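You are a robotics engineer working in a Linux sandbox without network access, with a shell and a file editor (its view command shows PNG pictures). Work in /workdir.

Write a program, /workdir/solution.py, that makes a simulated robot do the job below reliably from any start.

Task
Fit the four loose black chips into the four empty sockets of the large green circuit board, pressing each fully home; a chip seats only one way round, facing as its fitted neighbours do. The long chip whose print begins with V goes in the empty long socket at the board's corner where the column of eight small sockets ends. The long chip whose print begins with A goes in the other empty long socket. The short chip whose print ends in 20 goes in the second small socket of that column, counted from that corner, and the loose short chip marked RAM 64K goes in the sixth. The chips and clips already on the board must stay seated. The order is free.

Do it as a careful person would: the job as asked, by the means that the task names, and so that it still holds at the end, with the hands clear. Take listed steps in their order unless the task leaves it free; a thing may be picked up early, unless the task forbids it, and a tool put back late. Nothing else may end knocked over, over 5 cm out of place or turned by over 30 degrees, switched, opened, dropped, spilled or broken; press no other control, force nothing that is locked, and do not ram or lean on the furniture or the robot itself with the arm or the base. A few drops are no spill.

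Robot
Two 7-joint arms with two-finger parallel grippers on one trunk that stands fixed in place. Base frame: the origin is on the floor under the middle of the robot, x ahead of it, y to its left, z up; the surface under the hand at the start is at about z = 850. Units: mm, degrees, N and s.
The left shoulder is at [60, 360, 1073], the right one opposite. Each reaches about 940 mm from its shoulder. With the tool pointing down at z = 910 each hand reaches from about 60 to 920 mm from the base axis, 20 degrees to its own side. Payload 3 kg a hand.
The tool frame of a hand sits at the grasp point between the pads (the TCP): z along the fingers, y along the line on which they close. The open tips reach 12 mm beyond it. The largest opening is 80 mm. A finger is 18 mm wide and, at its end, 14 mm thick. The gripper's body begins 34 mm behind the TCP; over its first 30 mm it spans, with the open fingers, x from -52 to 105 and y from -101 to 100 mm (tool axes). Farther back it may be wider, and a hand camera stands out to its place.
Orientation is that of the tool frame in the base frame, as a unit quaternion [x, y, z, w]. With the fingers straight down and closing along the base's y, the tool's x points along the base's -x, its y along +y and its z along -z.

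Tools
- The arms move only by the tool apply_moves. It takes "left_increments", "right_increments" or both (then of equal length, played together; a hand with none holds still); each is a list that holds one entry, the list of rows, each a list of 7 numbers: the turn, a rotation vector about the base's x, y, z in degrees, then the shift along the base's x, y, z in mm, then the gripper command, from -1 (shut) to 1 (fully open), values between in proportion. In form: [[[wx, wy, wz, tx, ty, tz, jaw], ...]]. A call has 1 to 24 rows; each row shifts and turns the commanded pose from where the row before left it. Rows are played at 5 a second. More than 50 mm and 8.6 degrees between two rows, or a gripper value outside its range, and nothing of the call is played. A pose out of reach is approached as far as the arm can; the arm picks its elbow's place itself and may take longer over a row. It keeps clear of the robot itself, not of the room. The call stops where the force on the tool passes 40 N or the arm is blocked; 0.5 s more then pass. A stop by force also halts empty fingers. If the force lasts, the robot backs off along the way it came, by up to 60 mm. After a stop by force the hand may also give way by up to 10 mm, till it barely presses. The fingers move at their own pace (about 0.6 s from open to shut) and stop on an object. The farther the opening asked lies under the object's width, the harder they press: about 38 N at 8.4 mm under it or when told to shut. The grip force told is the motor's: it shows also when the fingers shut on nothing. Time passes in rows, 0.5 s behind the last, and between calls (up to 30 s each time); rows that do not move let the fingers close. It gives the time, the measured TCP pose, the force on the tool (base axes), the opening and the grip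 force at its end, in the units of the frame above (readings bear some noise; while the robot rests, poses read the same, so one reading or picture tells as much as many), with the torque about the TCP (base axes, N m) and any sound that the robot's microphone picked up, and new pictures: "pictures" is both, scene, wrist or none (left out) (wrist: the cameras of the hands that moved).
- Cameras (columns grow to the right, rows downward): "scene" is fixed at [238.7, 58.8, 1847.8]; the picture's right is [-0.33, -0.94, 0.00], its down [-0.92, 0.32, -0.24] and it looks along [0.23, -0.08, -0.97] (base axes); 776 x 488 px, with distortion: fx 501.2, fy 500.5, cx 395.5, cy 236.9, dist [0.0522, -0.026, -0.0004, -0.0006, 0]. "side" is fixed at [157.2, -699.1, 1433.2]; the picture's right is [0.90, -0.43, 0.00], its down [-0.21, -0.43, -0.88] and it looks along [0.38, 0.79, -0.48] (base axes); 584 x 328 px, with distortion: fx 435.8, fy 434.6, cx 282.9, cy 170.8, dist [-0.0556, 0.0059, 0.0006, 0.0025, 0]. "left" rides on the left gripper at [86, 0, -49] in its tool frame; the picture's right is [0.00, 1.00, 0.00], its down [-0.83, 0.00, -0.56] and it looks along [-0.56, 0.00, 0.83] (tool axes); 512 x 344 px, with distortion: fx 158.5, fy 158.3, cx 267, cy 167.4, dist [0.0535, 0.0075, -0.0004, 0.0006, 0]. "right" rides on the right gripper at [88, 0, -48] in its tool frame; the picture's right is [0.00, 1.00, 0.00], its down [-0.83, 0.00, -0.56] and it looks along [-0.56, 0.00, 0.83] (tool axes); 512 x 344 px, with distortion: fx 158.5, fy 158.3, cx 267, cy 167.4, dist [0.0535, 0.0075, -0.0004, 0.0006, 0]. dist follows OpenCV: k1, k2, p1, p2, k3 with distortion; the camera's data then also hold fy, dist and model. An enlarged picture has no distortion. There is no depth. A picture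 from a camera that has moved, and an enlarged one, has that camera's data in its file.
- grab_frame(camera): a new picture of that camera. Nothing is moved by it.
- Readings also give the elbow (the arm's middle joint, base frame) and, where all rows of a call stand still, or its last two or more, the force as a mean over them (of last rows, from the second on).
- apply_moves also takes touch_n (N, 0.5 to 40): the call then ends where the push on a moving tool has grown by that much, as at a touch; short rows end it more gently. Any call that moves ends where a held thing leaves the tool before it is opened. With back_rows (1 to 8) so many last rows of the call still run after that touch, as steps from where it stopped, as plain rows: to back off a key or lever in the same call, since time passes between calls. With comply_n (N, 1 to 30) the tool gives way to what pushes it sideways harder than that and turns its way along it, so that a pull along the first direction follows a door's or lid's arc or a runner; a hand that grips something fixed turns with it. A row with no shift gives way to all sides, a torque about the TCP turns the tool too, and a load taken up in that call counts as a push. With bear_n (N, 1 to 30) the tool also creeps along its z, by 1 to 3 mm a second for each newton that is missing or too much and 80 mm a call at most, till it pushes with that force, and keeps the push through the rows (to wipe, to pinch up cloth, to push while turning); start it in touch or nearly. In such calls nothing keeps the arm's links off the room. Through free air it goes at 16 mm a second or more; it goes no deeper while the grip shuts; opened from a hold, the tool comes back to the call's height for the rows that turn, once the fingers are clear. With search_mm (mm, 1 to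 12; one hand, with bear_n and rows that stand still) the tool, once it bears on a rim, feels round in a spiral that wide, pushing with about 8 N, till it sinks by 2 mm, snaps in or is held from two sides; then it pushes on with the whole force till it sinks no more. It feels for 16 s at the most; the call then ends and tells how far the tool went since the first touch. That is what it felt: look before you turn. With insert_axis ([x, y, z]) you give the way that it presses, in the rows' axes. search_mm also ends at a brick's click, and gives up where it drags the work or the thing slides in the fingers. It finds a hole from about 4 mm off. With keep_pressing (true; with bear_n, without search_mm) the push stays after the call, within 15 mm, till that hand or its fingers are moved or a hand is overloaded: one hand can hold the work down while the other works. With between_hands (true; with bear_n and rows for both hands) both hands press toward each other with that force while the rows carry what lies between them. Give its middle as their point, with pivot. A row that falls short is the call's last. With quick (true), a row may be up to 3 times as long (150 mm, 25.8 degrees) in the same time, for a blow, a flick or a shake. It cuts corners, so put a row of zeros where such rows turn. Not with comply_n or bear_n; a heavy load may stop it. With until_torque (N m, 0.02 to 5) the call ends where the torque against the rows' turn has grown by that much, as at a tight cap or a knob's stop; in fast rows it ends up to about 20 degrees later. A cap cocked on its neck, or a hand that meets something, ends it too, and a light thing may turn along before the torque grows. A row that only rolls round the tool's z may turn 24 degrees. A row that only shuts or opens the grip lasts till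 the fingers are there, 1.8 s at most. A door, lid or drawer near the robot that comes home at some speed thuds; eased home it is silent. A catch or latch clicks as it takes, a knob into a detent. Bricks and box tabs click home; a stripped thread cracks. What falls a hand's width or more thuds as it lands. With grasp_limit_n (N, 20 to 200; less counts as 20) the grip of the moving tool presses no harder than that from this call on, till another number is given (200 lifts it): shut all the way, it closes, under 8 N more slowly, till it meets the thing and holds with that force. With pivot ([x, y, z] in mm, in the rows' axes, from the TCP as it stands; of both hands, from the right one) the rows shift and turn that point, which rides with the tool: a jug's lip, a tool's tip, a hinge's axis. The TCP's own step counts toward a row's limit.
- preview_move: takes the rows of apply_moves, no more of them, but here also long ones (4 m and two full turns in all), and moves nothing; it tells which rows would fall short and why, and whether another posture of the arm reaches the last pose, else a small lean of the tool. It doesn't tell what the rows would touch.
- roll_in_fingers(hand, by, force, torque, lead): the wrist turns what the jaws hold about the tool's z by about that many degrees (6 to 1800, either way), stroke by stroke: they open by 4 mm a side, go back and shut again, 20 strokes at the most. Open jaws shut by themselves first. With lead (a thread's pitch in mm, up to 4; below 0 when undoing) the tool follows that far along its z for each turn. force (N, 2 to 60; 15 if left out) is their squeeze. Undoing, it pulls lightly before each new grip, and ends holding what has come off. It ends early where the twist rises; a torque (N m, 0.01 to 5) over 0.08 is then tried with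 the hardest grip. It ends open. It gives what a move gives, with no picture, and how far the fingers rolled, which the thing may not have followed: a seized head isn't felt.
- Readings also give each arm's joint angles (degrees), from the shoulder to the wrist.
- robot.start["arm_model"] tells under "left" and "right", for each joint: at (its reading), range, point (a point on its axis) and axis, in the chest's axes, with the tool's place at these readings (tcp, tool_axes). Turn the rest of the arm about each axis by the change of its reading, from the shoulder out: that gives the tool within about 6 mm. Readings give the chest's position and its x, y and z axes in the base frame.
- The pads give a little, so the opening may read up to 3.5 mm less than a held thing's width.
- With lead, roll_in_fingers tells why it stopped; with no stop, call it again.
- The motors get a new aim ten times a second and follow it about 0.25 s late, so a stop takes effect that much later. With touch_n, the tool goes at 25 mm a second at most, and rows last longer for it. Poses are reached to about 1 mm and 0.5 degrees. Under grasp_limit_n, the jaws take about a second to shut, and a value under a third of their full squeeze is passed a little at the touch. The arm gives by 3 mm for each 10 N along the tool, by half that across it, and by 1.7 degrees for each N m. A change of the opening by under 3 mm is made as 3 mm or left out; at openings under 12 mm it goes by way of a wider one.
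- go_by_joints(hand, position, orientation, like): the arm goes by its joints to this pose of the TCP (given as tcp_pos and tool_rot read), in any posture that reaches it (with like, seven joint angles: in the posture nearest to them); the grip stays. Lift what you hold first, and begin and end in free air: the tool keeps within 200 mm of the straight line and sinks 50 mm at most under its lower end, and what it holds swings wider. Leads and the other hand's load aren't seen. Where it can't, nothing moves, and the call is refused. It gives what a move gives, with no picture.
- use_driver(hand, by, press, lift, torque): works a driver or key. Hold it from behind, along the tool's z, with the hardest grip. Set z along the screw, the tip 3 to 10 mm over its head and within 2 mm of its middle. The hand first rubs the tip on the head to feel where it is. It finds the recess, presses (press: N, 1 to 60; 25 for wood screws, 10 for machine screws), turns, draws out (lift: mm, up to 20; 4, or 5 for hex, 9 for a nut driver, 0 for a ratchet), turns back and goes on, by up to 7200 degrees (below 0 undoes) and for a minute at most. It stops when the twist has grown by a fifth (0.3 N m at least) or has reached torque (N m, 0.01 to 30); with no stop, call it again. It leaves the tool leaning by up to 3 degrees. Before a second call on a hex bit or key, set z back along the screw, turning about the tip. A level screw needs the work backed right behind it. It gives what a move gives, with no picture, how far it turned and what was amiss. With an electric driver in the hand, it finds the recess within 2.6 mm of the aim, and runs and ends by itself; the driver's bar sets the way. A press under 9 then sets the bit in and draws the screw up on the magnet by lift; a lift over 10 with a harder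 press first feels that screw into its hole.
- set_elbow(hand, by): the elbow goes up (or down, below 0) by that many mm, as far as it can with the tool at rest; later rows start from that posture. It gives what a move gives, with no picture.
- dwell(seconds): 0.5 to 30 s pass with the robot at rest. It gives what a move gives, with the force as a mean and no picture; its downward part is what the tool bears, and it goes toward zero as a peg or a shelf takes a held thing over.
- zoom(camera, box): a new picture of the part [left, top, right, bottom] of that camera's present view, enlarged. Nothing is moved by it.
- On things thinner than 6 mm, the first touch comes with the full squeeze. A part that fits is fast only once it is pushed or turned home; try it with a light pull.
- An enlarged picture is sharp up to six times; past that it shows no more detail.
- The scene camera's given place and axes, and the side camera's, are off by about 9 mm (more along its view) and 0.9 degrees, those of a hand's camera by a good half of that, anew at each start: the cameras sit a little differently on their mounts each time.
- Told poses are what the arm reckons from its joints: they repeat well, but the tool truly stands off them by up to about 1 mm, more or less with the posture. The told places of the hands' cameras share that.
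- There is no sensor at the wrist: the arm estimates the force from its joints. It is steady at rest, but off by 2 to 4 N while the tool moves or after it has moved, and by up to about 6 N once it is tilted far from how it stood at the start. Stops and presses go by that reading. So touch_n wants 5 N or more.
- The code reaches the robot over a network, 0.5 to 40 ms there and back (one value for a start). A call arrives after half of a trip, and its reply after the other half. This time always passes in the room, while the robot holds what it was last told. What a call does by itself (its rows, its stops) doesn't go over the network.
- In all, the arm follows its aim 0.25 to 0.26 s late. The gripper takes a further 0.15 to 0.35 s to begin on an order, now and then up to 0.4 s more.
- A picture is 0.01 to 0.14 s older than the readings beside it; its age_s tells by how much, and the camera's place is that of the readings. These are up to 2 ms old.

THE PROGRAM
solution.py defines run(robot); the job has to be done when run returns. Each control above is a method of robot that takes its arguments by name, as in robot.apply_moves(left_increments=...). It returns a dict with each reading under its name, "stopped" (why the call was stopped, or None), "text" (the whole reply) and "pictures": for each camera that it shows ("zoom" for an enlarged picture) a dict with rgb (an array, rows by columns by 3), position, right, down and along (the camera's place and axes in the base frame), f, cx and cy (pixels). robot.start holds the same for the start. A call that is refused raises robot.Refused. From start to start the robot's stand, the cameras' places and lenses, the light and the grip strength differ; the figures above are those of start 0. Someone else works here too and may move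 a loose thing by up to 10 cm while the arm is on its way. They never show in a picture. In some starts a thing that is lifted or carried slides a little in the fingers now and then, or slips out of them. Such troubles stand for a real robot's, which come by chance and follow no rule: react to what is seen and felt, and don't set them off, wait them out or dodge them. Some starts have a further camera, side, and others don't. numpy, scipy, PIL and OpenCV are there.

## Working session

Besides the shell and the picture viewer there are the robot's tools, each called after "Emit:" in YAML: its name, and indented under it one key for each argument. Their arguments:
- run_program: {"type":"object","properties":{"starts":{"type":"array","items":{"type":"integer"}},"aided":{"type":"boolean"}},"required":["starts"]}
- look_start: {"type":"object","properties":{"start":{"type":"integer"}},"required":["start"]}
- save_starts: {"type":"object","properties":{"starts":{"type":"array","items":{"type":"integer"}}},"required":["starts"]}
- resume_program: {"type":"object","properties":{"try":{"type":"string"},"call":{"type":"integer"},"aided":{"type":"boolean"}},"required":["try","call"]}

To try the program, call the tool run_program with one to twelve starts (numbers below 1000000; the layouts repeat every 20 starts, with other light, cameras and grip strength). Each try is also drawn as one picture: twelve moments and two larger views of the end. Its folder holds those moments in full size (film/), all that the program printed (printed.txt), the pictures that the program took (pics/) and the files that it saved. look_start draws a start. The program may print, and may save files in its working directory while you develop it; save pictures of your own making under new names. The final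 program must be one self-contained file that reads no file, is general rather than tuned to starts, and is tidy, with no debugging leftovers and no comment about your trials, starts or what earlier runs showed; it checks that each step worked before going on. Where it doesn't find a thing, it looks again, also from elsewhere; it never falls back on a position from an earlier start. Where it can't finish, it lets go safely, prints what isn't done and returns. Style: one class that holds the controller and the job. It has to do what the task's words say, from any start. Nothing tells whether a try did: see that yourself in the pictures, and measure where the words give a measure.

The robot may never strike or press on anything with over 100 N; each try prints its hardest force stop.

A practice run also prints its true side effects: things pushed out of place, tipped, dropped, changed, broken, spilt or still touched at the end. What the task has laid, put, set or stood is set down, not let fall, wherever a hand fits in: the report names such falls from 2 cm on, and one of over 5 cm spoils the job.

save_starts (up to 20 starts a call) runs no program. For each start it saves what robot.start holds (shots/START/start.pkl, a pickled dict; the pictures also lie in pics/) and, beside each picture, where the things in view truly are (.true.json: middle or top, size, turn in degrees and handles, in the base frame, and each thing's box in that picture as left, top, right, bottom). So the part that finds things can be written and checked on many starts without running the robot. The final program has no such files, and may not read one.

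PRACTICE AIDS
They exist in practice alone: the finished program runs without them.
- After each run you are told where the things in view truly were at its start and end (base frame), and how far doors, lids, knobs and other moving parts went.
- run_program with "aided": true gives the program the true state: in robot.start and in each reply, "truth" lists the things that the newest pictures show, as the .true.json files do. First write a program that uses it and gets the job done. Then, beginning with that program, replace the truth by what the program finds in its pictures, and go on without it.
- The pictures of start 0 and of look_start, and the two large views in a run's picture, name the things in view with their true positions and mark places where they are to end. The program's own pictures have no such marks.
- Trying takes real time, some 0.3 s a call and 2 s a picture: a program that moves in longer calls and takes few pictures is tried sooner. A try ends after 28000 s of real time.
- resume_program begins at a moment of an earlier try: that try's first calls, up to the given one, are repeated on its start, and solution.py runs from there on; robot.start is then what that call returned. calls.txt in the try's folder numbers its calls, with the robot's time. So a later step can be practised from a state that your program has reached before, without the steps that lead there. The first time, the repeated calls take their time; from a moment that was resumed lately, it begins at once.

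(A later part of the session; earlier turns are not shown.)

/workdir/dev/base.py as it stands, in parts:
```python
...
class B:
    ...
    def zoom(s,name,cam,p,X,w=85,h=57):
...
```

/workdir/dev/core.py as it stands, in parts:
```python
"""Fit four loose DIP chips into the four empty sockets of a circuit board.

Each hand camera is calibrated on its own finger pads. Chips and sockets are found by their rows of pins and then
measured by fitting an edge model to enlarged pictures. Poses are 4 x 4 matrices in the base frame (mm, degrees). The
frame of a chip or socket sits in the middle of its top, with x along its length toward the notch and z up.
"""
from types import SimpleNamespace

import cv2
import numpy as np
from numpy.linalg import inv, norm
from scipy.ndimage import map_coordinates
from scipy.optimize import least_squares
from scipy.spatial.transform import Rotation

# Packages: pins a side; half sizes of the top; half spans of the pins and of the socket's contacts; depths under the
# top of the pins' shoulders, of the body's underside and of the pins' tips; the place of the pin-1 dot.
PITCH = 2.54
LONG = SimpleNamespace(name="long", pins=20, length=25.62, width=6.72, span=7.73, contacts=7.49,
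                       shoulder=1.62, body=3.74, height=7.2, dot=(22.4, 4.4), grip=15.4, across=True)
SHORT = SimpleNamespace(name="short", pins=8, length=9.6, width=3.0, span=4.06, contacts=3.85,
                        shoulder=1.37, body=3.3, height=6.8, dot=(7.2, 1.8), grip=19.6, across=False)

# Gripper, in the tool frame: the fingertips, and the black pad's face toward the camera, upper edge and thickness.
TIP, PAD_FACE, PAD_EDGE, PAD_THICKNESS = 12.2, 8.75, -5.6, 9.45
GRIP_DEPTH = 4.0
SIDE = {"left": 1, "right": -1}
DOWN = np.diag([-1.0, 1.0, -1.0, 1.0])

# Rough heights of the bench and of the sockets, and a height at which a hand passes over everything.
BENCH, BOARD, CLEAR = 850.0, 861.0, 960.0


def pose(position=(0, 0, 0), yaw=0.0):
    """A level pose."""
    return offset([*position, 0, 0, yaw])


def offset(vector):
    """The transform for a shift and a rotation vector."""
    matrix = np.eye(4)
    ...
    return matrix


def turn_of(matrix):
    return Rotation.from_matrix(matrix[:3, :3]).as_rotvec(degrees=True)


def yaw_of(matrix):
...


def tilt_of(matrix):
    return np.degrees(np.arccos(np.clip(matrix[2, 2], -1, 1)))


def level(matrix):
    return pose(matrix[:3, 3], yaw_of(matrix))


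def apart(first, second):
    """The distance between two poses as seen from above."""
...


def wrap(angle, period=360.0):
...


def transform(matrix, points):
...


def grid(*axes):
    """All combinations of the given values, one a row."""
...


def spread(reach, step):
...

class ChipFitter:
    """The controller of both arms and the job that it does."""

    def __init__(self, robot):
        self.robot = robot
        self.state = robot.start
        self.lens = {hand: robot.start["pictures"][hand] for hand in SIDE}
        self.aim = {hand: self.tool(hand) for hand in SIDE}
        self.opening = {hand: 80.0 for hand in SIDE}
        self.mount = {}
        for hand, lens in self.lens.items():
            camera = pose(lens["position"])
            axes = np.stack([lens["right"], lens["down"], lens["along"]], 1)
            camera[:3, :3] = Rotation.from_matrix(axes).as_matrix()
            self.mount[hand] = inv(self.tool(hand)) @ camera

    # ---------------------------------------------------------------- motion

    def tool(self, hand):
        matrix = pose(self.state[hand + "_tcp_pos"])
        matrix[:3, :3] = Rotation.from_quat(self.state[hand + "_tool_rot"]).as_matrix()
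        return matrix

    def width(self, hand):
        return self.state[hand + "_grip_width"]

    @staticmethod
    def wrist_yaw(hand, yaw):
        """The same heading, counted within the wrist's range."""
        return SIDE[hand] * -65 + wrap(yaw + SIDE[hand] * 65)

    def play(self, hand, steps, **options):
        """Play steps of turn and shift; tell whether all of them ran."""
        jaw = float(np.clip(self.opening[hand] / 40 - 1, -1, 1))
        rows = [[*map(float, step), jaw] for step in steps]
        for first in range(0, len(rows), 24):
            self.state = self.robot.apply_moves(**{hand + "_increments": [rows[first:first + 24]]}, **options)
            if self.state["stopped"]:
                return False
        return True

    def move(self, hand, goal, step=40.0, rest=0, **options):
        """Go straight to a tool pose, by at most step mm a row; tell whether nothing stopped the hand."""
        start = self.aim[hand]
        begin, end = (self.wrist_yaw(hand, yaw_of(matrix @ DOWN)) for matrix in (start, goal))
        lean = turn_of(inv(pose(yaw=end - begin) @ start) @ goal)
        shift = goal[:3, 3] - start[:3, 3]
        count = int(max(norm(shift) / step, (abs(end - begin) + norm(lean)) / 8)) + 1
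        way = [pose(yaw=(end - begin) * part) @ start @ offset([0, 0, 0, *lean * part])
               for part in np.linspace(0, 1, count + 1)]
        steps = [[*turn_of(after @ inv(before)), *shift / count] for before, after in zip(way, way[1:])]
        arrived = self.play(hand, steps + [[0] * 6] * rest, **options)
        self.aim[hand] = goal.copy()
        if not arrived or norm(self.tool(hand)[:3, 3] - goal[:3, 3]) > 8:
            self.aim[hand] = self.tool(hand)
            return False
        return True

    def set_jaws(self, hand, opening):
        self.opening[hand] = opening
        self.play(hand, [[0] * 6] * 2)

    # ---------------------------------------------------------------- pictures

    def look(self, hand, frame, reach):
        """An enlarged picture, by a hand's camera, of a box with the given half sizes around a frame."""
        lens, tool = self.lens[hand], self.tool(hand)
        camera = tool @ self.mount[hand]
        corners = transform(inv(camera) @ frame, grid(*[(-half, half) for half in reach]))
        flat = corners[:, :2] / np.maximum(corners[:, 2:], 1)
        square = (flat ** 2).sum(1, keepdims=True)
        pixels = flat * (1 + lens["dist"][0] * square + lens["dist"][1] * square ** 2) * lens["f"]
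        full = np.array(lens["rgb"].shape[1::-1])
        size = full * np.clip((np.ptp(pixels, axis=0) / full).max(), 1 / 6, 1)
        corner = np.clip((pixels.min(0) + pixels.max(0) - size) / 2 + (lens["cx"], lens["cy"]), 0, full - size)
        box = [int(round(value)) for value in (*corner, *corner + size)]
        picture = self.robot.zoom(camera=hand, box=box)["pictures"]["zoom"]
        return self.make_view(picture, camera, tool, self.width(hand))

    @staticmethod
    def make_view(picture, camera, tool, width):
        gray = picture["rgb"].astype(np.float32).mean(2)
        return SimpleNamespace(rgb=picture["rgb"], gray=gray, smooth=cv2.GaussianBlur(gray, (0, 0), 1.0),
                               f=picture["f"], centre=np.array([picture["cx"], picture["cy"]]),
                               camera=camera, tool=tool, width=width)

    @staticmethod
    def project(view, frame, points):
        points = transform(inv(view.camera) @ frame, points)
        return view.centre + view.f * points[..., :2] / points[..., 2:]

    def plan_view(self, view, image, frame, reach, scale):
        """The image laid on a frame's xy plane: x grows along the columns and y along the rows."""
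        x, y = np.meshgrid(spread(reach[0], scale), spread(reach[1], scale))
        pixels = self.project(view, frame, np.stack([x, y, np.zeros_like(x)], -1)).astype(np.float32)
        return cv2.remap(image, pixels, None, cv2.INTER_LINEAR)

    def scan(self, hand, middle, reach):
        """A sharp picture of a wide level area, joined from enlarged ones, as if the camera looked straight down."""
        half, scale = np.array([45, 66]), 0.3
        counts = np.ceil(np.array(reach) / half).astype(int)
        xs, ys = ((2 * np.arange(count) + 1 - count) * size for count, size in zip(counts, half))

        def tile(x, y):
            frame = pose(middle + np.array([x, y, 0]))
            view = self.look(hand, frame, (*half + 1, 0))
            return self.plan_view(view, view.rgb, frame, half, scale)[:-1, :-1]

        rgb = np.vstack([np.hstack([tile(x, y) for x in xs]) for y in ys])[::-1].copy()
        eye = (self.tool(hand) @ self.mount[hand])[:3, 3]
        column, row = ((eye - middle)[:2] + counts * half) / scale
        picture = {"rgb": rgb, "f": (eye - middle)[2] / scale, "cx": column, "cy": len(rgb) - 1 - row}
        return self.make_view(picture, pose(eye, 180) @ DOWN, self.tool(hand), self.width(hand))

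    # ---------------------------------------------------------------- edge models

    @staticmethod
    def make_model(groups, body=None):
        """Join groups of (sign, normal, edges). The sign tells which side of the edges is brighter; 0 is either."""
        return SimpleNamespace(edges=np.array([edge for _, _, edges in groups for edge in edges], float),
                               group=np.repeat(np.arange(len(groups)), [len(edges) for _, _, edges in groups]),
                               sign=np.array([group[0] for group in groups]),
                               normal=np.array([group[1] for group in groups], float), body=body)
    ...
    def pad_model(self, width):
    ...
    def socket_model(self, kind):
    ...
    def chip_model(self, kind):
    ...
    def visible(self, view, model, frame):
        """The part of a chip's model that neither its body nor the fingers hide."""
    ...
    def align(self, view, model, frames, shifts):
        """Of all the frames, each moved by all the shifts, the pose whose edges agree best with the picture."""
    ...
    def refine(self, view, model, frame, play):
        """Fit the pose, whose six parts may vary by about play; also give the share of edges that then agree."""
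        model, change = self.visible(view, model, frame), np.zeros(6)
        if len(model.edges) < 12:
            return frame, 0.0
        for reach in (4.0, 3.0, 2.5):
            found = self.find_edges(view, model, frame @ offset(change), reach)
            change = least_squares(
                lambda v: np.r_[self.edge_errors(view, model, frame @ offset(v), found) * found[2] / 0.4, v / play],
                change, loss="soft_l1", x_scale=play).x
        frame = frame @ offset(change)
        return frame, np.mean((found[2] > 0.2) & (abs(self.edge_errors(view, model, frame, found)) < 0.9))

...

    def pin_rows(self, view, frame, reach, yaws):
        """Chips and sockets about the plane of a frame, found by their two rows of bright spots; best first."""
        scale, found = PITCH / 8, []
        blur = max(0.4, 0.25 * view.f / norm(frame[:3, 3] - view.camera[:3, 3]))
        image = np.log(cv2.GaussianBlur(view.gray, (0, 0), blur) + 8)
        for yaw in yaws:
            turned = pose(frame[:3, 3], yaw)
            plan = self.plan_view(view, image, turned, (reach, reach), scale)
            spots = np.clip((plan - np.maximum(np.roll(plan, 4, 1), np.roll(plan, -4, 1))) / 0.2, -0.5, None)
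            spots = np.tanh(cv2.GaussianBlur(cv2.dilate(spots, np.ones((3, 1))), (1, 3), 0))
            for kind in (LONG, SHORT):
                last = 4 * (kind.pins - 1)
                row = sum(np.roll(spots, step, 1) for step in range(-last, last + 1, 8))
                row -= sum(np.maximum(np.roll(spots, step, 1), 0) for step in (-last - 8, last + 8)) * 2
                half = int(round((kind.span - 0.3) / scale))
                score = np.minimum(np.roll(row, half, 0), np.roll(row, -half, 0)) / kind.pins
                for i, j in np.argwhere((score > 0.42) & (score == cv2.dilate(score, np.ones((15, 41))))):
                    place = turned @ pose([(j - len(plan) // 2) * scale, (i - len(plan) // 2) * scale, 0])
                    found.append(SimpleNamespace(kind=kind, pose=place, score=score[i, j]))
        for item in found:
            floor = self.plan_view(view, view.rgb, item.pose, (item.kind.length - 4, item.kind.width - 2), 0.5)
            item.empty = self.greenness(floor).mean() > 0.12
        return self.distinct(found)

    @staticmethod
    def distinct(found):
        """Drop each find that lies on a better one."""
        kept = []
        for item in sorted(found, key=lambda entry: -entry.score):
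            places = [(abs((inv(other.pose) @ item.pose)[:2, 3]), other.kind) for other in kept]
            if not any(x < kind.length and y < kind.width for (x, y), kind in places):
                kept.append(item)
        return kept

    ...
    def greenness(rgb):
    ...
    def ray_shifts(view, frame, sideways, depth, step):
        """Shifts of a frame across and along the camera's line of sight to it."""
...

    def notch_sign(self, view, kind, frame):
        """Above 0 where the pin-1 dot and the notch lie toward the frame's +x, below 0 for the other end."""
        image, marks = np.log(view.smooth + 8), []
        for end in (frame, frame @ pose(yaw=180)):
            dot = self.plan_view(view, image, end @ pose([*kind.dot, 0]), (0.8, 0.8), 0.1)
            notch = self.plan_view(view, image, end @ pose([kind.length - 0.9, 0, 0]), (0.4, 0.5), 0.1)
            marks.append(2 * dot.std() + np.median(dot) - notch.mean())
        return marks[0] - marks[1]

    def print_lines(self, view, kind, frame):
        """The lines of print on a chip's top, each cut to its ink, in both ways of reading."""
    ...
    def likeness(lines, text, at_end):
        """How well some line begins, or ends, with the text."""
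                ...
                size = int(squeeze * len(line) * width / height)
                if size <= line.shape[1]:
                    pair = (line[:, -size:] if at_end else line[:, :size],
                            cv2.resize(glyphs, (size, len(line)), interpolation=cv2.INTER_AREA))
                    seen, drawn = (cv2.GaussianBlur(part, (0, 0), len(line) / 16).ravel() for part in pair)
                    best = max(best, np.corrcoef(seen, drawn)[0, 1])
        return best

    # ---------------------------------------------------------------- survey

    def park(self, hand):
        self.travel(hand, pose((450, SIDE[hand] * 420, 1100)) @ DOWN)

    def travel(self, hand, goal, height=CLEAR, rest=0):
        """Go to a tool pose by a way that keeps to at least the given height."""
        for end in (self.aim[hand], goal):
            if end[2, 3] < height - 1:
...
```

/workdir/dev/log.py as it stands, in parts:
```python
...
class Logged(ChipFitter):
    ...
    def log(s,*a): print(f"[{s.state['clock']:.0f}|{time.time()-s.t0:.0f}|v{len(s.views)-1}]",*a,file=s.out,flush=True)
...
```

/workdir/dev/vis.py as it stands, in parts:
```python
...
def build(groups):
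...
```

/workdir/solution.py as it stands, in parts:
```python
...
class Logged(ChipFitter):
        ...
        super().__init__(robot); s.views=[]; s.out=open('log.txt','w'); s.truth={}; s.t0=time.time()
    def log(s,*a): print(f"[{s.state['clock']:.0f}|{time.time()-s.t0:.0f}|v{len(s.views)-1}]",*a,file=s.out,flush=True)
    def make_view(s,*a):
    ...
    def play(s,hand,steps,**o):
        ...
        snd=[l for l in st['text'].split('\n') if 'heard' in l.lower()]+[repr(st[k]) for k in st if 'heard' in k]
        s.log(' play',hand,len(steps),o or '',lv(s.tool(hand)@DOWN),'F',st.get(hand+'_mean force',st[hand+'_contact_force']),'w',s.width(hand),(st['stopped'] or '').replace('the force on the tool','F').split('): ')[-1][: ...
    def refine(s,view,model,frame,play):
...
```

```bash
cd /workdir && cp dev/core.py dev/core_old.py && python - <<'E'
s=open('dev/core.py').read()
def cut(a,b): 
    i=s.index(a); j=s.index(b,i) if b else len(s); return s[i:j]
head='''"""Fit four loose DIP chips into the four empty sockets of a circuit board.

Each hand camera is calibrated on its own finger pads. Chips and sockets are found by their rows of pins and then
measured by fitting an edge model to enlarged pictures. A chip is set on its socket and pressed home with the shut
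fingers till it snaps in. Poses are 4 x 4 matrices in the base frame (mm, degrees). The frame of a chip or socket sits
in the middle of its top, with x along its length toward the notch and z up.
"""
import re
from itertools import combinations
from types import SimpleNamespace

import cv2
import numpy as np
from numpy.linalg import inv, norm
from scipy.ndimage import map_coordinates
from scipy.optimize import least_squares
from scipy.spatial.transform import Rotation

# Packages: pins a side; half sizes of the top; half spans of the pins and of the socket's contacts; depths under the
# top of the pins' shoulders, of the body's underside and of the pins' tips; the place of the pin-1 dot; whether it is
# gripped across or by its ends; how far over the socket the parts around it leave room for the fingertips.
LONG = SimpleNamespace(pins=20, length=25.62, width=6.72, span=7.73, contacts=7.49,
                       shoulder=1.62, body=3.74, height=7.2, dot=(22.4, 4.4), across=True, room=1.5)
SHORT = SimpleNamespace(pins=8, length=9.6, width=3.0, span=4.06, contacts=3.85,
                        shoulder=1.37, body=3.3, height=6.8, dot=(7.2, 1.8), across=False, room=3.5)
PITCH, SEATED = 2.54, 4.0

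# The chips of the job: what the print says, the package, and whether a line ends with that text or begins with it.
MARKS = {"V": (LONG, False), "20": (SHORT, True), "64K": (SHORT, True), "A": (LONG, False)}

# Gripper, in the tool frame: the fingertips, and the black pad's face toward the camera, upper edge and thickness.
TIP, PAD_FACE, PAD_EDGE, PAD_THICKNESS = 12.2, 8.75, -5.6, 9.45
GRIP_DEPTH, TOUCH_FORCE, PRESS_FORCE = 4.3, 6, 28
SIDE = {"left": 1, "right": -1}
DOWN = np.diag([-1.0, 1.0, -1.0, 1.0])

# Rough heights of the bench and of the parts on the board, and a height at which a hand passes over everything.
BENCH, BOARD, CLEAR = 850.0, 862.0, 960.0


'''
helpers=cut('def pose(','class ChipFitter').replace('''def turn_of(''','''def raised(matrix, by):
    return pose((0, 0, by)) @ matrix


def leaned(angle):
    """A turn about the y axis."""
    return offset([0, 0, 0, 0, angle, 0])


def turn_of(''').replace('''def tilt_of(matrix):
    return np.degrees(np.arccos(np.clip(matrix[2, 2], -1, 1)))


''','')
motion='''class ChipFitter:
    """The controller of both arms and the job that it does. One hand works while the other is parked."""

    def __init__(self, robot):
        self.robot = robot
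        self.state = robot.start
        self.hand = "left"
        self.opening = 80.0
        self.latched = False
        self.lens = robot.start["pictures"]
        self.mount = {hand: inv(self.tool(hand)) @ self.camera_pose(self.lens[hand]) for hand in SIDE}
        self.board = None
        self.tasks = {mark: SimpleNamespace(mark=mark, kind=kind, chip=None, socket=None, done=False)
                      for mark, (kind, _) in MARKS.items()}

    # ---------------------------------------------------------------- motion

    def tool(self, hand=None):
        hand = hand or self.hand
        matrix = pose(self.state[hand + "_tcp_pos"])
        matrix[:3, :3] = Rotation.from_quat(self.state[hand + "_tool_rot"]).as_matrix()
        return matrix

    def width(self):
        return self.state[self.hand + "_grip_width"]

    def holding(self):
        return self.opening == 0 and self.width() > 3

    def wrist_yaw(self, yaw, period=360.0):
        """Of the headings that differ from yaw by whole periods, the easiest one, kept within the wrist's range."""
        easy = -45 * SIDE[self.hand]
        return easy + np.clip(wrap(yaw - easy, period), -110, 110)

    def play(self, steps, **options):
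        """Play steps of turn and shift, and listen for a chip going in or out; tell whether all steps ran."""
        rows = [[*map(float, step), float(self.opening / 40 - 1)] for step in steps]
        for first in range(0, len(rows), 24):
            self.state = self.robot.apply_moves(**{self.hand + "_increments": [rows[first:first + 24]]}, **options)
            for sound in re.findall("snap|pop", self.state.get("heard") or ""):
                self.latched = sound == "snap"
            if self.state["stopped"]:
                return False
        return True

    def move(self, *goals, step=40.0, rest=1, **options):
        """Go straight through tool poses, by at most step mm a row; tell whether the hand reached the last one."""
        steps = []
        for start, goal in zip((self.tool(), *goals), goals):
            turn = self.wrist_yaw(yaw_of(goal @ DOWN)) - self.wrist_yaw(yaw_of(start @ DOWN))
            lean = turn_of(inv(pose(yaw=turn) @ start) @ goal)
            shift = goal[:3, 3] - start[:3, 3]
            count = int(max(norm(shift) / step, (abs(turn) + norm(lean)) / 8)) + 1
            way = [pose(yaw=turn * part) @ start @ offset([0, 0, 0, *lean * part])
                   for part in np.linspace(0, 1, count + 1)]
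            steps += [[*turn_of(after @ inv(before)), *shift / count] for before, after in zip(way, way[1:])]
        return self.play(steps + [[0] * 6] * rest, **options) and norm((self.tool() - goals[-1])[:3, 3]) < 12

    def lower(self, goal, step=1.0, force=TOUCH_FORCE):
        """Go slowly toward a tool pose till the hand is there or meets the force."""
        return self.move(goal, step=step, rest=0, touch_n=force)

    def travel(self, goal):
        """Go to a tool pose by a way that passes over everything on the bench."""
        over = [raised(end, max(CLEAR - end[2, 3], 0)) for end in (self.tool(), goal)]
        return self.move(*over, goal, rest=2)

    def set_jaws(self, opening):
        self.opening = opening
        self.play([[0] * 6] * 2)

    def park(self):
        self.travel(pose((450, SIDE[self.hand] * 420, 1100)) @ DOWN)

    def choose_hand(self, frame):
        """Work with the left hand unless the place lies clearly to the right."""
        hand = "left" if frame[1, 3] > -50 else "right"
        if hand != self.hand:
            self.park()
            self.hand = hand

    # ---------------------------------------------------------------- pictures

    @staticmethod
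    def camera_pose(picture):
        matrix = pose(picture["position"])
        axes = np.stack([picture["right"], picture["down"], picture["along"]], 1)
        matrix[:3, :3] = Rotation.from_matrix(axes).as_matrix()
        return matrix

    def make_view(self, picture, camera):
        gray = picture["rgb"].astype(np.float32).mean(2)
        return SimpleNamespace(rgb=picture["rgb"], gray=gray, smooth=cv2.GaussianBlur(gray, (0, 0), 1.0),
                               f=picture["f"], centre=np.array([picture["cx"], picture["cy"]]),
                               camera=camera, tool=self.tool(), width=self.width())

    def look(self, frame, reach):
        """An enlarged picture, by the hand's camera, of a box with the given half sizes around a frame."""
        lens, camera = self.lens[self.hand], self.tool() @ self.mount[self.hand]
'''+cut('        corners = transform(inv(camera)','        picture = self.robot.zoom')+'''        return self.make_view(self.robot.zoom(camera=self.hand, box=box)["pictures"]["zoom"], camera)

    def scan(self, middle, reach):
        """A sharp picture of a wide level area, joined from enlarged ones, as if the camera looked straight down."""
        half, scale = np.array([45, 66]), 0.3
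        counts = np.ceil(np.array(reach) / half).astype(int)
        xs, ys = ((2 * np.arange(count) + 1 - count) * size for count, size in zip(counts, half))

        def tile(x, y):
            frame = pose(middle + (x, y, 0))
            view = self.look(frame, (*half + 1, 0))
            return self.plan_view(view, view.rgb, frame, half, scale)[:-1, :-1]

        rgb = np.vstack([np.hstack([tile(x, y) for x in xs]) for y in ys])[::-1].copy()
        eye = (self.tool() @ self.mount[self.hand])[:3, 3]
        column, row = ((eye - middle)[:2] + counts * half) / scale
        picture = {"rgb": rgb, "f": (eye - middle)[2] / scale, "cx": column, "cy": len(rgb) - 1 - row}
        return self.make_view(picture, pose(eye, 180) @ DOWN)

'''+cut('    @staticmethod\n    def project','    def scan(')
models=cut('    # ---------------------------------------------------------------- edge models','    def pin_rows(')
rows='''    def pin_rows(self, view, frame, reach, yaws):
        """Chips and sockets about the plane of a frame, found by their two rows of bright spots."""
        scale, found = PITCH / 4, []
        blur = max(0.4, 0.25 * view.f / norm(frame[:3, 3] - view.camera[:3, 3]))
        image = np.log(cv2.GaussianBlur(view.gray, (0, 0), blur) + 8)
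        for yaw in yaws:
            turned = pose(frame[:3, 3], yaw)
            plan = self.plan_view(view, image, turned, (reach, reach), scale)
            spots = np.clip((plan - np.maximum(np.roll(plan, 2, 1), np.roll(plan, -2, 1))) / 0.15, -0.5, None)
            spots = np.tanh(np.maximum(spots, np.roll(spots, -1, 0)))
            for kind in (LONG, SHORT):
                last, half = 2 * (kind.pins - 1), round(kind.contacts / scale)
                row = sum(np.roll(spots, step, 1) for step in range(-last, last + 1, 4))
                row -= sum(np.maximum(np.roll(spots, step, 1), 0) for step in (-last - 4, last + 4))
                score = np.minimum(np.roll(row, half, 0), np.roll(row, -half, 0)) / kind.pins
                for i, j in np.argwhere((score > 0.45) & (score == cv2.dilate(score, np.ones((7, 21))))):
                    place = turned @ pose([(j - len(plan) // 2) * scale, (i + 0.5 - len(plan) // 2) * scale, 0])
                    found.append(SimpleNamespace(kind=kind, pose=place, across=kind.across, score=score[i, j]))
        found = self.distinct(found)
        for item in found:
            floor = self.plan_view(view, view.rgb, item.pose, (item.kind.length - 4, item.kind.width - 2), 0.5)
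            item.empty = self.greenness(floor).mean() > 0.12
        return found

'''
rest=cut('    @staticmethod\n    def distinct','    # ---------------------------------------------------------------- survey').replace('"""Drop each find that lies on a better one."""','"""The finds, best first, without those that lie on a better one."""')
open('dev/core.py','w').write(head+helpers+motion+models+rows+rest)
E
cat > dev/off.py <<'E'
import sys,pickle,time,glob; sys.path.insert(0,'/workdir/dev')
exec(open('/workdir/dev/core.py').read()+open('/workdir/dev/job.py').read())
from mont import mont
np.set_printoptions(precision=2,suppress=True,linewidth=170)
F=ChipFitter.__new__(ChipFitter); LONG.name='l'; SHORT.name='s'
def vec(T): return np.r_[T[:3,3],turn_of(T)]
def lv(T): return np.r_[T[:3,3],turn_of(inv(level(T))@T)[:2],yaw_of(T)]
def mk(p,camera,tool,width):
    return ChipFitter.make_view(SimpleNamespace(tool=lambda:tool,width=lambda:width),p,camera)
def toolof(p):
    T=pose(p['tcp']); T[:3,:3]=Rotation.from_quat(p['quat']).as_matrix(); return T
def V(p,mount): return mk(p,toolof(p)@mount,toolof(p),p['width'])
def draw(v,items,k=1,gamma=.6):
    I=cv2.resize((255*(v.rgb/255.)**gamma).astype(np.uint8),None,fx=k,fy=k,interpolation=cv2.INTER_CUBIC if k>=1 else cv2.INTER_AREA)
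    for M,T,*c in items:
        for a,b in F.project(v,T,F.visible(v,M,T).edges):
            cv2.line(I,tuple(np.int32(((a+.5)*k-.5)*16)),tuple(np.int32(((b+.5)*k-.5)*16)),c[0] if c else (255,60,0),1,cv2.LINE_AA,4)
    return I
def load(run,start=None):
    d=glob.glob(f'/workdir/runs/{run:03d}_start{"*" if start is None else start}')[0]
    return [mk(p,p['camera'],p['tool'],p['width']) for p in pickle.load(open(d+'/views.pkl','rb'))]
def show(f): return ' '.join(f"{i.kind.name}{'E' if i.empty else ''}({i.pose[0,3]:.0f},{i.pose[1,3]:.0f},{yaw_of(i.pose):.0f}){i.score:.2f}" for i in f)
E
: > dev/job.py
cat > /tmp/a.py <<'E'
import sys; sys.path.insert(0,'dev')
from off import *
for s in range(3):
    vs=load(6,s)
    for v,mid,reach,yaws in((vs[-2],(690,-90,862),240,np.r_[spread(4,1),90+spread(4,1)]),(vs[-1],(430,0,856),240,np.arange(1,180,2))):
        t=time.time(); f=F.pin_rows(v,pose(mid),reach,yaws); print(s,round(time.time()-t,1),show([i for i in f if i.score>.8 or i.score>.62 and i.kind is LONG]))
CAL=pickle.load(open('/tmp/cal.pkl','rb')); OFF=[(0,0),(-50,-50),(0,-50)]*2
for n,k,C in(('S',SHORT,(470,150)),('U',SHORT,(400,110))):
  for s in range(6):
        d=pickle.load(open(f'runs/005_start{s}/saved.pkl','rb'))
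        m=inv(CAL[s,'left']); v=V(d[n+'_top'],m); T0=pose((C[0]+OFF[s][0],C[1]+OFF[s][1],850+k.height),90); M=F.chip_model(k)
        T=F.align(v,M,[T0],F.ray_shifts(v,T0,1.2,2,.2)); T,q=F.refine(v,M,T,np.array([2,2,2,1,1,1.]))
        L=F.print_lines(v,k,T); print(n,np.array([F.likeness(L,*a) for a in (('20',1),('64K',1),('K',1),('R',0))]),end='')
  print()
E
python /tmp/a.py
```

```text
0 0.7 sE(666,86,89)1.00 s(732,87,90)1.00 s(705,87,91)1.00 s(745,86,89)1.00 s(659,-175,-1)1.00 sE(718,86,91)1.00 s(695,19,88)1.00 l(621,-141,90)1.00 lE(654,-143,91)1.00 lE(621,51,88)1.00 s(679,88,88)1.00 sE(725,87,92)1.00 s(679,23,89)0.99 s(643,60,91)0.99 s(653,87,91)0.99 s(687,-56,-1)0.98 l(621,-12,90)0.98 l(621,-77,90)0.97 s(618,91,86)0.97 s(685,88,90)0.94 s(687,-174,1)0.93 s(692,88,89)0.93 sE(680,58,90)0.89 s(673,58,90)0.89 sE(666,58,89)0.88 s(658,57,89)0.88 s(688,58,87)0.88 s(619,-174,3)0.87 s(714,-81,91)0.87 s(619,-171,-2)0.87 s(693,-152,87)0.87 s(671,-73,89)0.87 sE(698,88,89)0.85 s(679,-73,89)0.81 s(686,0,86)0.81 s(616,-201,0)0.81 l(722,-156,90)0.67
0 2.5 s(469,151,89)1.00 s(399,111,91)1.00 l(450,-49,91)1.00 l(449,51,91)0.98
1 0.7 sE(669,34,90)1.00 s(610,-226,1)1.00 s(655,35,93)1.00 s(645,-33,88)1.00 s(629,35,91)1.00 s(696,34,92)1.00 s(683,35,90)1.00 lE(571,-1,89)0.99 sE(675,35,91)0.99 sE(617,34,90)0.99 s(638,-107,0)0.99 s(629,-29,91)0.99 l(572,-64,91)0.99 s(603,35,90)0.99 s(593,8,89)0.98 l(572,-128,90)0.97 lE(605,-194,92)0.97 s(567,39,89)0.96 l(572,-193,90)0.95 s(643,36,90)0.94 sE(636,36,90)0.92 sE(630,6,87)0.91 s(608,5,90)0.88 s(664,-127,94)0.88 s(569,-226,0)0.87 s(637,5,92)0.87 s(598,-257,-2)0.87 s(623,6,91)0.87 s(572,-251,-4)0.85 s(643,-204,88)0.84 s(638,-226,-3)0.84 s(601,8,94)0.82 s(636,-55,91)0.81 l(672,-207,89)0.69
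1 2.6 s(420,100,91)1.00 s(350,59,89)1.00 l(401,-100,89)1.00 l(400,-1,91)1.00
2 0.7 sE(667,36,90)1.00 s(733,36,90)1.00 sE(718,36,90)1.00 s(654,37,89)1.00 s(680,37,90)1.00 s(746,35,91)1.00 s(705,37,91)1.00 s(659,-225,0)1.00 s(687,-106,0)1.00 lE(621,1,89)1.00 s(695,-32,87)0.99 s(679,-28,90)0.99 s(692,37,88)0.99 sE(725,36,94)0.99 l(621,-126,90)0.99 s(643,9,90)0.98 l(621,-191,90)0.96 l(621,-62,90)0.95 lE(654,-192,90)0.95 sE(680,7,87)0.91 sE(699,37,90)0.90 s(687,7,90)0.88 s(686,37,90)0.88 s(618,-224,-1)0.87 s(714,-131,88)0.87 s(658,7,91)0.87 s(617,40,87)0.87 s(673,8,91)0.87 sE(665,4,94)0.86 sE(739,36,88)0.82 s(678,-124,87)0.81 s(671,-123,87)0.81 s(657,-255,0)0.81 s(682,-256,4)0.81 s(687,-224,0)0.81 s(621,-249,-2)0.80 s(684,-53,93)0.80 l(721,-208,89)0.62
2 2.4 s(400,61,89)1.00 s(470,101,93)1.00 l(450,-99,89)0.99 l(449,1,91)0.99
S [0.92 0.29 0.28 0.19]S [0.94 0.29 0.27 0.18]S [0.94 0.28 0.26 0.18]S [0.92 0.31 0.28 0.11]S [0.93 0.29 0.31 0.14]S [0.92 0.31 0.32 0.18]
U [0.22 0.79 0.85 0.81]U [0.28 0.83 0.95 0.8 ]U [0.24 0.76 0.88 0.79]U [0.23 0.83 0.95 0.77]U [0.26 0.85 0.96 0.89]U [0.24 0.84 0.95 0.81]
```

```bash
cd /workdir && cat > dev/job.py <<'E'

    # ---------------------------------------------------------------- measuring

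    def calibrate(self):
        """Correct the camera's place on the hand by where it sees the finger pads; tell whether they were clear."""
        for doubt, step in ((18, 0.4), (1, 0.2)):
            view = self.look(self.tool() @ pose((PAD_FACE, 0, 0)), (0, 24 + doubt, 10))
            model = self.pad_model(view.width)
            pads = self.align(view, model, [view.tool], self.ray_shifts(view, view.tool, doubt, doubt, step))
            pads, quality = self.refine(view, model, pads, (9, 9, 9, 0.3, 0.01, 0.3))
            if quality < 0.6:
                return False
            self.mount[self.hand] = inv(pads) @ view.camera
        return True

    def stance(self, thing):
        """The level frame at a chip or socket that heads the easier of the two ways in which the hand can grip."""
        return pose(thing.pose[:3, 3], self.wrist_yaw(yaw_of(thing.pose) + (0 if thing.across else 90), 180))

    def fit(self, view, thing, guess, leans=((0, 0),)):
        """The pose of a chip or empty socket near a guess, and the share of its edges that agree with the picture."""
        kind = thing.kind
        model = self.socket_model(kind) if thing.empty else self.chip_model(kind)
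        frames = [guess @ pose(yaw=yaw) @ offset([0, 0, 0, *lean, 0])
                  for lean in leans for yaw in spread(72, 12) / kind.length]
        frame = self.align(view, model, frames, self.ray_shifts(view, guess, 1.25, 2.25, 0.25))
        play = (2, 2, 2, 0.3, 0.3, 2) if thing.empty else (2, 2, 2, 2, 2, 2)
        frame = self.refine(view, model, frame, play)[0]
        fits = [self.refine(view, model, frame @ pose((pins * PITCH, 0, 0)), play) for pins in (0, -1, 1)]
        return max(fits, key=lambda entry: entry[1])

    def locate(self, thing, doubt=0):
        """Measure a chip or empty socket within doubt mm of its supposed place; give the picture if it is there."""
        kind, sink = thing.kind, 0 if thing.empty else thing.kind.shoulder
        view = self.look(thing.pose, (kind.length + doubt + 2, kind.span + doubt + 2, 4))
        guesses = [thing.pose]
        if doubt:
            yaws = yaw_of(thing.pose) + spread(8, 2)
            finds = self.pin_rows(view, raised(thing.pose, -sink), kind.length + doubt + 6, yaws)
            guesses += [raised(find.pose, sink) for find in finds
                        if find.kind is kind and apart(find.pose, thing.pose) < doubt][:2]
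        frame, quality = max((self.fit(view, thing, guess) for guess in guesses), key=lambda entry: entry[1])
        if quality < 0.6:
            return None
        thing.pose = frame
        return view

    def examine(self, chip):
        """Look at a chip from close above to measure it and see how it faces; give the picture if that worked."""
        for behind in (20, 45):
            eye = (DOWN @ self.mount[self.hand])[:3, 3]
            self.travel(self.stance(chip) @ pose((-behind, 0, 112) - eye) @ DOWN)
            view = self.locate(chip, 6)
            sign = self.notch_sign(view, chip.kind, chip.pose) if view else 0
            if abs(sign) > 0.25:
                chip.pose = chip.pose @ pose(yaw=0 if sign > 0 else 180)
                return view
        return None

    def identify(self, chip):
        """Examine a loose chip and, if its print is clear, hand it to the task that names it."""
        view = self.examine(chip)
        if view:
            lines = self.print_lines(view, chip.kind, chip.pose)
            (other, _), (best, mark) = sorted((self.likeness(lines, mark, at_end), mark)
                                              for mark, (kind, at_end) in MARKS.items() if kind is chip.kind)
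            if best > max(0.45, other + 0.1) and not self.tasks[mark].done:
                self.tasks[mark].chip = chip

    def measure_hold(self, chip):
        """Measure how a chip sits in the fingers; tell whether that is deep and straight enough to fit it."""
        kind, model, tool = chip.kind, self.chip_model(chip.kind), self.tool()
        view = self.look(raised(tool @ chip.hold, -4), (kind.length + 3, kind.span + 3, 7))
        middle = pose(chip.hold[:3, 3])
        frames = [tool @ middle @ leaned(lean) @ inv(middle) @ chip.hold
                  for lean in spread(6, 0.5 if kind is LONG else 3)]
        shifts = grid(spread(1.2, 0.2), spread(0.8, 0.2), np.arange(-1, 5, 0.2)) @ tool[:3, :3].T
        frame, quality = self.refine(view, model, self.align(view, model, frames, shifts), (2, 2, 2, 3, 3, 1))
        if quality < 0.5:
            return False
        chip.hold = inv(tool) @ frame
        return chip.hold[2, 3] < TIP - 1 and norm(turn_of(inv(level(frame)) @ frame)) < 5

    # ---------------------------------------------------------------- the board

    def green_outline(self, view):
        """The frame and the half sizes of the largest green thing in a picture, if that is large enough."""
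        green = (self.greenness(cv2.GaussianBlur(view.rgb, (0, 0), 1.5)) > 0.12).astype(np.uint8)
        gap = int(16 * view.f / (view.camera[2, 3] - BOARD)) | 1
        green = cv2.morphologyEx(green, cv2.MORPH_CLOSE, np.ones((gap, gap)))
        patches = cv2.findContours(green, cv2.RETR_EXTERNAL, cv2.CHAIN_APPROX_SIMPLE)[0]
        if not patches:
            return None
        flat = (max(patches, key=cv2.contourArea)[:, 0] - view.centre) / view.f
        rays = flat @ view.camera[:3, :2].T + view.camera[:3, 2]
        points = view.camera[:2, 3] + rays[:, :2] * (BOARD - view.camera[2, 3]) / rays[:, 2:]
        middle, size, yaw = cv2.minAreaRect(points.astype(np.float32))
        if min(size) < 120:
            return None
        return SimpleNamespace(pose=pose((*middle, BOARD), yaw), half=np.array(size) / 2)

    def scan_from_above(self, frame, reach, aside=(0, 0)):
        self.travel(pose(frame[:3, 3] + (30 + aside[0], aside[1], 230)) @ leaned(15) @ DOWN)
        return self.scan(frame[:3, 3], reach)

    @staticmethod
    def find_column(parts):
        """The eight small sockets, filled or not, that stand side by side at even steps."""
        short = [part for part in parts if part.kind is SHORT and part.score > 0.6]
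        places = np.array([part.pose[:2, 3] for part in short])
        best, column = 6.4, None
        for first, last in combinations(short, 2):
            along, across = abs((inv(first.pose) @ last.pose)[:2, 3])
            if along < 10 and 10.5 < across / 7 < 16:
                gaps = norm(np.linspace(first.pose[:2, 3], last.pose[:2, 3], 8)[:, None] - places, axis=2)
                members = [short[index] for index in gaps.argmin(1)]
                score = sum(member.score for member in members)
                if gaps.min(1).max() < 3.5 and score > best:
                    best, column = score, members
        return column

    def name_sockets(self, parts):
        """For each mark, its socket and the fitted chips of its kind, nearest first; nothing if they don't add up."""
        column = self.find_column(parts)
        long = [part for part in parts if part.kind is LONG and part.score > 0.75]
        if not column or not long:
            return {}
        _, corner, way = min((apart(part.pose, column[::way][0].pose), index, way)
                             for index, part in enumerate(long) for way in (1, -1))
        others = [part for part in long if part.empty and part is not long[corner]]
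        sockets = dict(zip(MARKS, [long[corner], column[::way][1], column[::way][5], *others]))
        for socket in sockets.values():
            fitted = [part for part in (long if socket.kind is LONG else column)
                      if all(part is not other for other in sockets.values())]
            socket.neighbours = sorted(fitted, key=lambda part: apart(part.pose, socket.pose))[:3]
        return sockets

    def survey_board(self):
        """Find the board and the sockets still to be filled; tell whether that worked."""
        for camera, aside in (("scene", (0, 0)), ("scene", (-25, 50)), ("left", (15, -50)), ("right", (-50, 0))):
            self.park()
            picture = self.robot.grab_frame(camera=camera)["pictures"][camera]
            rough = self.green_outline(self.make_view(picture, self.camera_pose(picture)))
            if not rough:
                continue
            self.choose_hand(rough.pose)
            view = self.scan_from_above(rough.pose, abs(rough.pose[:2, :2]) @ rough.half + 20, aside)
            board = self.green_outline(view) or rough
            yaws = yaw_of(board.pose) + grid(spread(5, 1), (0, 90)).sum(1)
            parts = self.pin_rows(view, board.pose, board.half.max() + 20, yaws)
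            sockets = self.name_sockets(parts)
            if all(task.done or task.mark in sockets for task in self.tasks.values()):
                board.fixed = [part for part in parts if all(part is not socket or self.tasks[mark].done
                                                             for mark, socket in sockets.items())]
                self.board = board
                for mark, socket in sockets.items():
                    socket.empty = True
                    self.tasks[mark].socket = socket
                return True
        return False

    def measure_socket(self, socket):
        """Measure an empty socket, and turn its frame to face as a fitted neighbour does; tell whether that worked."""
        self.choose_hand(socket.pose)
        for place in ((30, 0, 48), (50, 0, 65)):
            self.travel(self.stance(socket) @ pose(place) @ DOWN)
            if self.locate(socket, 6):
                break
        else:
            return False
        for neighbour in socket.neighbours:
            neighbour.pose, neighbour.empty = pose((*neighbour.pose[:2, 3], socket.pose[2, 3] + SEATED),
                                                   yaw_of(socket.pose)), False
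            if self.examine(neighbour):
                opposed = neighbour.pose[:3, 0] @ socket.pose[:3, 0] < 0
                socket.pose = level(socket.pose) @ pose(yaw=180 if opposed else 0)
                return True
        return False

    def on_board(self, frame):
        return (abs((inv(self.board.pose) @ frame)[:2, 3]) < self.board.half + 8).all()

    def beside_board(self, frame):
        """The nearest place just off the board, as a shift from the frame."""
        place = (inv(self.board.pose) @ frame)[:2, 3]
        gaps = self.board.half + 25 - abs(place)
        axis = gaps.argmin()
        return self.board.pose[:3, axis] * np.sign(place[axis]) * gaps[axis]

    # ---------------------------------------------------------------- the loose chips

    def is_known(self, find):
        """Whether a find is a part of the board, or a chip whose place is known already."""
        known = self.board.fixed + [task.chip for task in self.tasks.values() if task.chip]
        return any(other.kind is find.kind and apart(other.pose, find.pose) < 4.5
                   and abs(wrap(yaw_of(other.pose) - yaw_of(find.pose), 180)) < 7 for other in known)

    def find_chip(self, task):
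        """Look for a task's chip where it was last, then in scans farther and farther off; tell whether it is found."""
        if task.chip:
            chip, task.chip = task.chip, None
            self.identify(chip)
            middle = chip.pose[:2, 3]
        else:
            middle = np.array([self.board.pose[0, 3] - abs(self.board.pose[0, :2]) @ self.board.half - 160, 0])
        spots = [middle + shift for shift in sorted(grid(spread(400, 200), spread(330, 330)), key=norm)]
        for x, y in spots:
            if task.chip:
                return True
            if not 150 < x < 780 or abs(y) > 450:
                continue
            frame = pose((x, y, BENCH + 6))
            self.choose_hand(frame)
            view = self.scan_from_above(frame, (135, 198))
            finds = self.distinct([find for height in (0, 6, 12)
                                   for find in self.pin_rows(view, raised(frame, height), 240, range(0, 180, 2))])
            for find in [find for find in finds if find.score > 0.6 and not find.empty and not self.is_known(find)][:8]:
                if any(other.kind is find.kind and not other.chip for other in self.tasks.values()):
                    self.identify(find)
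        return task.chip is not None

    def pick(self, chip):
        """Grip a chip that has just been examined and lift it a little; tell whether it is held."""
        kind = chip.kind
        size = 2 * (kind.span if chip.across else kind.length)
        grip = raised(self.stance(chip), TIP - GRIP_DEPTH) @ DOWN
        self.opening = size + (7 if self.on_board(chip.pose) else 14)
        self.move(raised(grip, 35), raised(grip, 14))
        self.lower(grip, step=2.5)
        if not self.locate(chip):
            return False
        chip.hold = inv(self.tool()) @ chip.pose
        if chip.hold[2, 3] > TIP - 1.2:
            chip.across = not chip.across
            return False
        chip.hold[1, 3] = 0
        self.set_jaws(0)
        if abs(self.width() - size) > 3.5:
            self.set_jaws(size + 7)
            return False
        return self.carry(chip, self.tool(), step=8)

    def carry(self, chip, *goals, step=18):
        """Take the held chip through tool poses, just over the parts on the board; tell whether it is still held."""
        height = BOARD + 8 + chip.kind.height + chip.hold[2, 3]
        self.move(*[raised(goal, height - goal[2, 3]) for goal in goals], step=step, rest=2)
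        if self.holding():
            return True
        chip.pose = pose((*self.tool()[:2, 3], BENCH + chip.kind.height), yaw_of(self.tool() @ chip.hold))
        return False

    def let_go(self, chip):
        chip.pose = self.tool() @ chip.hold
        chip.across = chip.kind.across
        self.set_jaws(self.width() + 5)
        self.move(raised(self.tool(), 20), step=8, rest=0)

    def lay_down(self, task):
        """Set the held chip down off the board, facing as nearly like its socket as the wrist allows."""
        chip, tool = task.chip, self.tool()
        place = tool[:3, 3] + (self.beside_board(tool) if self.on_board(tool) else 0)
        yaw = yaw_of(tool @ DOWN) + yaw_of(task.socket.pose) - yaw_of(tool @ chip.hold)
        if self.carry(chip, pose(place, yaw_of(tool @ DOWN)) @ DOWN, pose(place, self.wrist_yaw(yaw)) @ DOWN):
            self.lower(raised(self.tool(), BENCH + TIP - 3 - self.tool()[2, 3]), step=1.5)
            self.let_go(chip)

    def set_on_socket(self, task):
        """Bring the held chip in from the nearest edge of the board and set it on its socket; tell if it is there."""
        chip, socket = task.chip, task.socket
        if not self.measure_hold(chip):
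            return False
        goal = socket.pose @ inv(chip.hold)
        if abs(wrap(yaw_of(goal @ DOWN) - yaw_of(self.stance(socket)))) > 90:
            return False
        aside = self.beside_board(socket.pose)
        entry = pose(aside) @ goal
        behind = max((entry - self.tool())[:3, 3] @ aside / (aside @ aside), 0)
        if not self.carry(chip, pose(aside * behind) @ self.tool(), entry) or not self.measure_hold(chip):
            return False
        if not self.locate(SimpleNamespace(**vars(socket))):
            return False
        goal = socket.pose @ inv(chip.hold)
        goal[2, 3] = socket.pose[2, 3] + task.kind.room + TIP
        if not self.carry(chip, goal):
            return False
        self.move(raised(socket.pose, task.kind.height + 4.5) @ inv(chip.hold), step=3)
        self.lower(goal)
        self.let_go(chip)
        chip.pose = raised(socket.pose, SEATED)
        return True

    @staticmethod
    def in_socket(task):
        """Whether the chip, as last seen, sits down in its socket and faces the right way."""
        error = inv(raised(task.socket.pose, SEATED)) @ task.chip.pose
        return (abs(error[:3, 3]) < (3, 2.5, 1.8)).all() and norm(turn_of(error)) < 9

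    def press(self, task):
        """Press the chip home with an edge of the shut fingers, which spares its neighbours; tell if it snapped in."""
        self.opening = 0
        for along in (0, 0.4, -0.4):
            middle = transform(task.chip.pose, (along * task.kind.length, 0, 0))
            edge = pose(middle, yaw_of(self.stance(task.socket))) @ leaned(7) @ pose((-PAD_FACE, 0, TIP)) @ DOWN
            self.move(raised(edge, 25), raised(edge, 8))
            self.lower(raised(edge, -4))
            if abs(self.tool()[2, 3] - edge[2, 3]) < 2.5:
                self.lower(raised(self.tool(), -20), force=PRESS_FORCE)
            self.move(raised(self.tool(), 20), step=8, rest=0)
            if self.latched:
                return True
        return False

    # ---------------------------------------------------------------- the job

    def attempt(self, task):
        """Bring one chip on from wherever it lies: into its socket, or to where it can be gripped better."""
        self.latched = False
        astray = task.chip is not None and self.on_board(task.chip.pose)
        if not astray and not self.measure_socket(task.socket):
            if not (self.survey_board() and self.measure_socket(task.socket)):
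                return
        if not self.find_chip(task):
            return
        self.choose_hand(task.socket.pose)
        chip = task.chip
        if not self.in_socket(task):
            ready = not astray and not self.on_board(chip.pose) and chip.across == task.kind.across
            if not self.pick(chip):
                return
            if not (ready and self.set_on_socket(task)):
                if self.holding():
                    self.lay_down(task)
                return
            if not self.latched and self.examine(chip) and not self.in_socket(task):
                return
        task.done = self.press(task)

    def run(self):
        for self.hand in SIDE:
            self.opening = 20
            self.park()
            self.calibrate()
        self.opening = 34
        if self.survey_board():
            for _ in range(6):
                for task in self.tasks.values():
                    if not task.done:
                        self.attempt(task)
        self.park()
        for task in self.tasks.values():
            if not task.done:
                print(f'Not done: the chip marked "{task.mark}" is not seated in its socket.')


def run(robot):
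    ChipFitter(robot).run()
E
python - <<'E'
s=open('/workdir/dev/core.py').read()
s=s.replace("model, change = self.visible(view, model, frame), np.zeros(6)","model, change, play = self.visible(view, model, frame), np.zeros(6), np.array(play, float)")
open('/workdir/dev/core.py','w').write(s)
E
cat > dev/log.py <<'E'


# ======== dev only ========
import pickle, time, traceback
np.set_printoptions(precision=1, suppress=True, linewidth=200)
def lv(T): return '['+' '.join(f'{a:.1f}' for a in np.r_[T[:3,3],turn_of(inv(level(T))@T)[:2],yaw_of(T)])+']'
def brief(a):
    if isinstance(a,np.ndarray): return lv(a) if a.shape==(4,4) else str(a)
    if isinstance(a,SimpleNamespace):
        if hasattr(a,'rgb'): return 'view'
        if hasattr(a,'mark'): return a.mark
        if hasattr(a,'pins'): return 'LS'[a.pins==8]
        return (brief(a.kind) if hasattr(a,'kind') else str(a.half))+lv(a.pose)
    if isinstance(a,float): return f'{a:.2f}'
    if isinstance(a,dict): return ' '.join(k+':'+brief(v) for k,v in a.items())
    if isinstance(a,(tuple,list)): return ','.join(map(brief,a[:6])) if not(len(a) and isinstance(a[0],np.ndarray) and a[0].size>16) else f'{len(a)}x'
    return str(a)
class Logged(ChipFitter):
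    def __init__(s,robot):
        super().__init__(robot); s.views=[]; s.out=open('log.txt','w'); s.t0=time.time(); s.depth=0
    def log(s,*a): print(f"{s.state['clock']:.0f}|{time.time()-s.t0:.0f}|v{len(s.views)-1}"+' '*s.depth,*a,file=s.out,flush=True)
    def make_view(s,*a):
        v=super().make_view(*a); s.views.append(v); return v
    def scan(s,*a):
        n=len(s.views); v=super().scan(*a); s.views[n:]=[v]; return v
    def play(s,steps,**o):
        r=super().play(steps,**o); st=s.state; h=s.hand
        s.log('play',h[0],len(steps),*o.values(),lv(s.tool()@DOWN),'F',st[h+'_contact_force'],'w',s.width(),(st['stopped'] or '').replace('the force on the tool','F').split('): ')[-1][:30].upper(),'HEARD '+st['heard'] if st.get('heard') else ''); return r
    def refine(s,view,model,frame,play):
        T,q=super().refine(view,model,frame,play); s.q=q; return T,q
    def measure_hold(s,chip):
        r=super().measure_hold(chip); s.log('hold',r,lv(DOWN@chip.hold),f'q{s.q:.2f}'); return r
    def let_go(s,chip):
        t=[t for t in s.tasks.values() if t.chip is chip][0]; s.log('let_go',lv(inv(t.socket.pose)@s.tool()@chip.hold)); return super().let_go(chip)
    def dump(s):
        pickle.dump([dict(rgb=v.rgb,f=v.f,cx=v.centre[0],cy=v.centre[1],camera=v.camera,tool=v.tool,width=v.width) for v in s.views],open('views.pkl','wb'))
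def _wrap(name,before):
    f=getattr(ChipFitter,name)
    def g(s,*a,**k):
        t=brief(a[1:2] if name=='fit' else () if name in('name_sockets','notch_sign') else a)
        if before: s.log('>>',name,t)
        s.depth+=1
        try: r=getattr(super(Logged,s),name)(*a,**k)
        finally: s.depth-=1
        s.log(name,t,'=',brief(r)); return r
    setattr(Logged,name,g)
for n in 'calibrate fit locate notch_sign likeness green_outline name_sockets survey_board measure_socket find_chip pick lay_down set_on_socket in_socket press attempt'.split(): _wrap(n,n in('attempt',))
def run(robot):
    s=Dev(robot)
    try: s.run()
    finally: s.dump()
Dev=Logged
E
cat > dev/build.sh <<'E'
#!/bin/sh
# build.sh [extra dev files]: logged solution
cd /workdir && cat dev/core.py dev/job.py dev/log.py "$@" > solution.py && python -c "import solution"
E
chmod +x dev/build.sh; dev/build.sh
```

```text
(no output)
```

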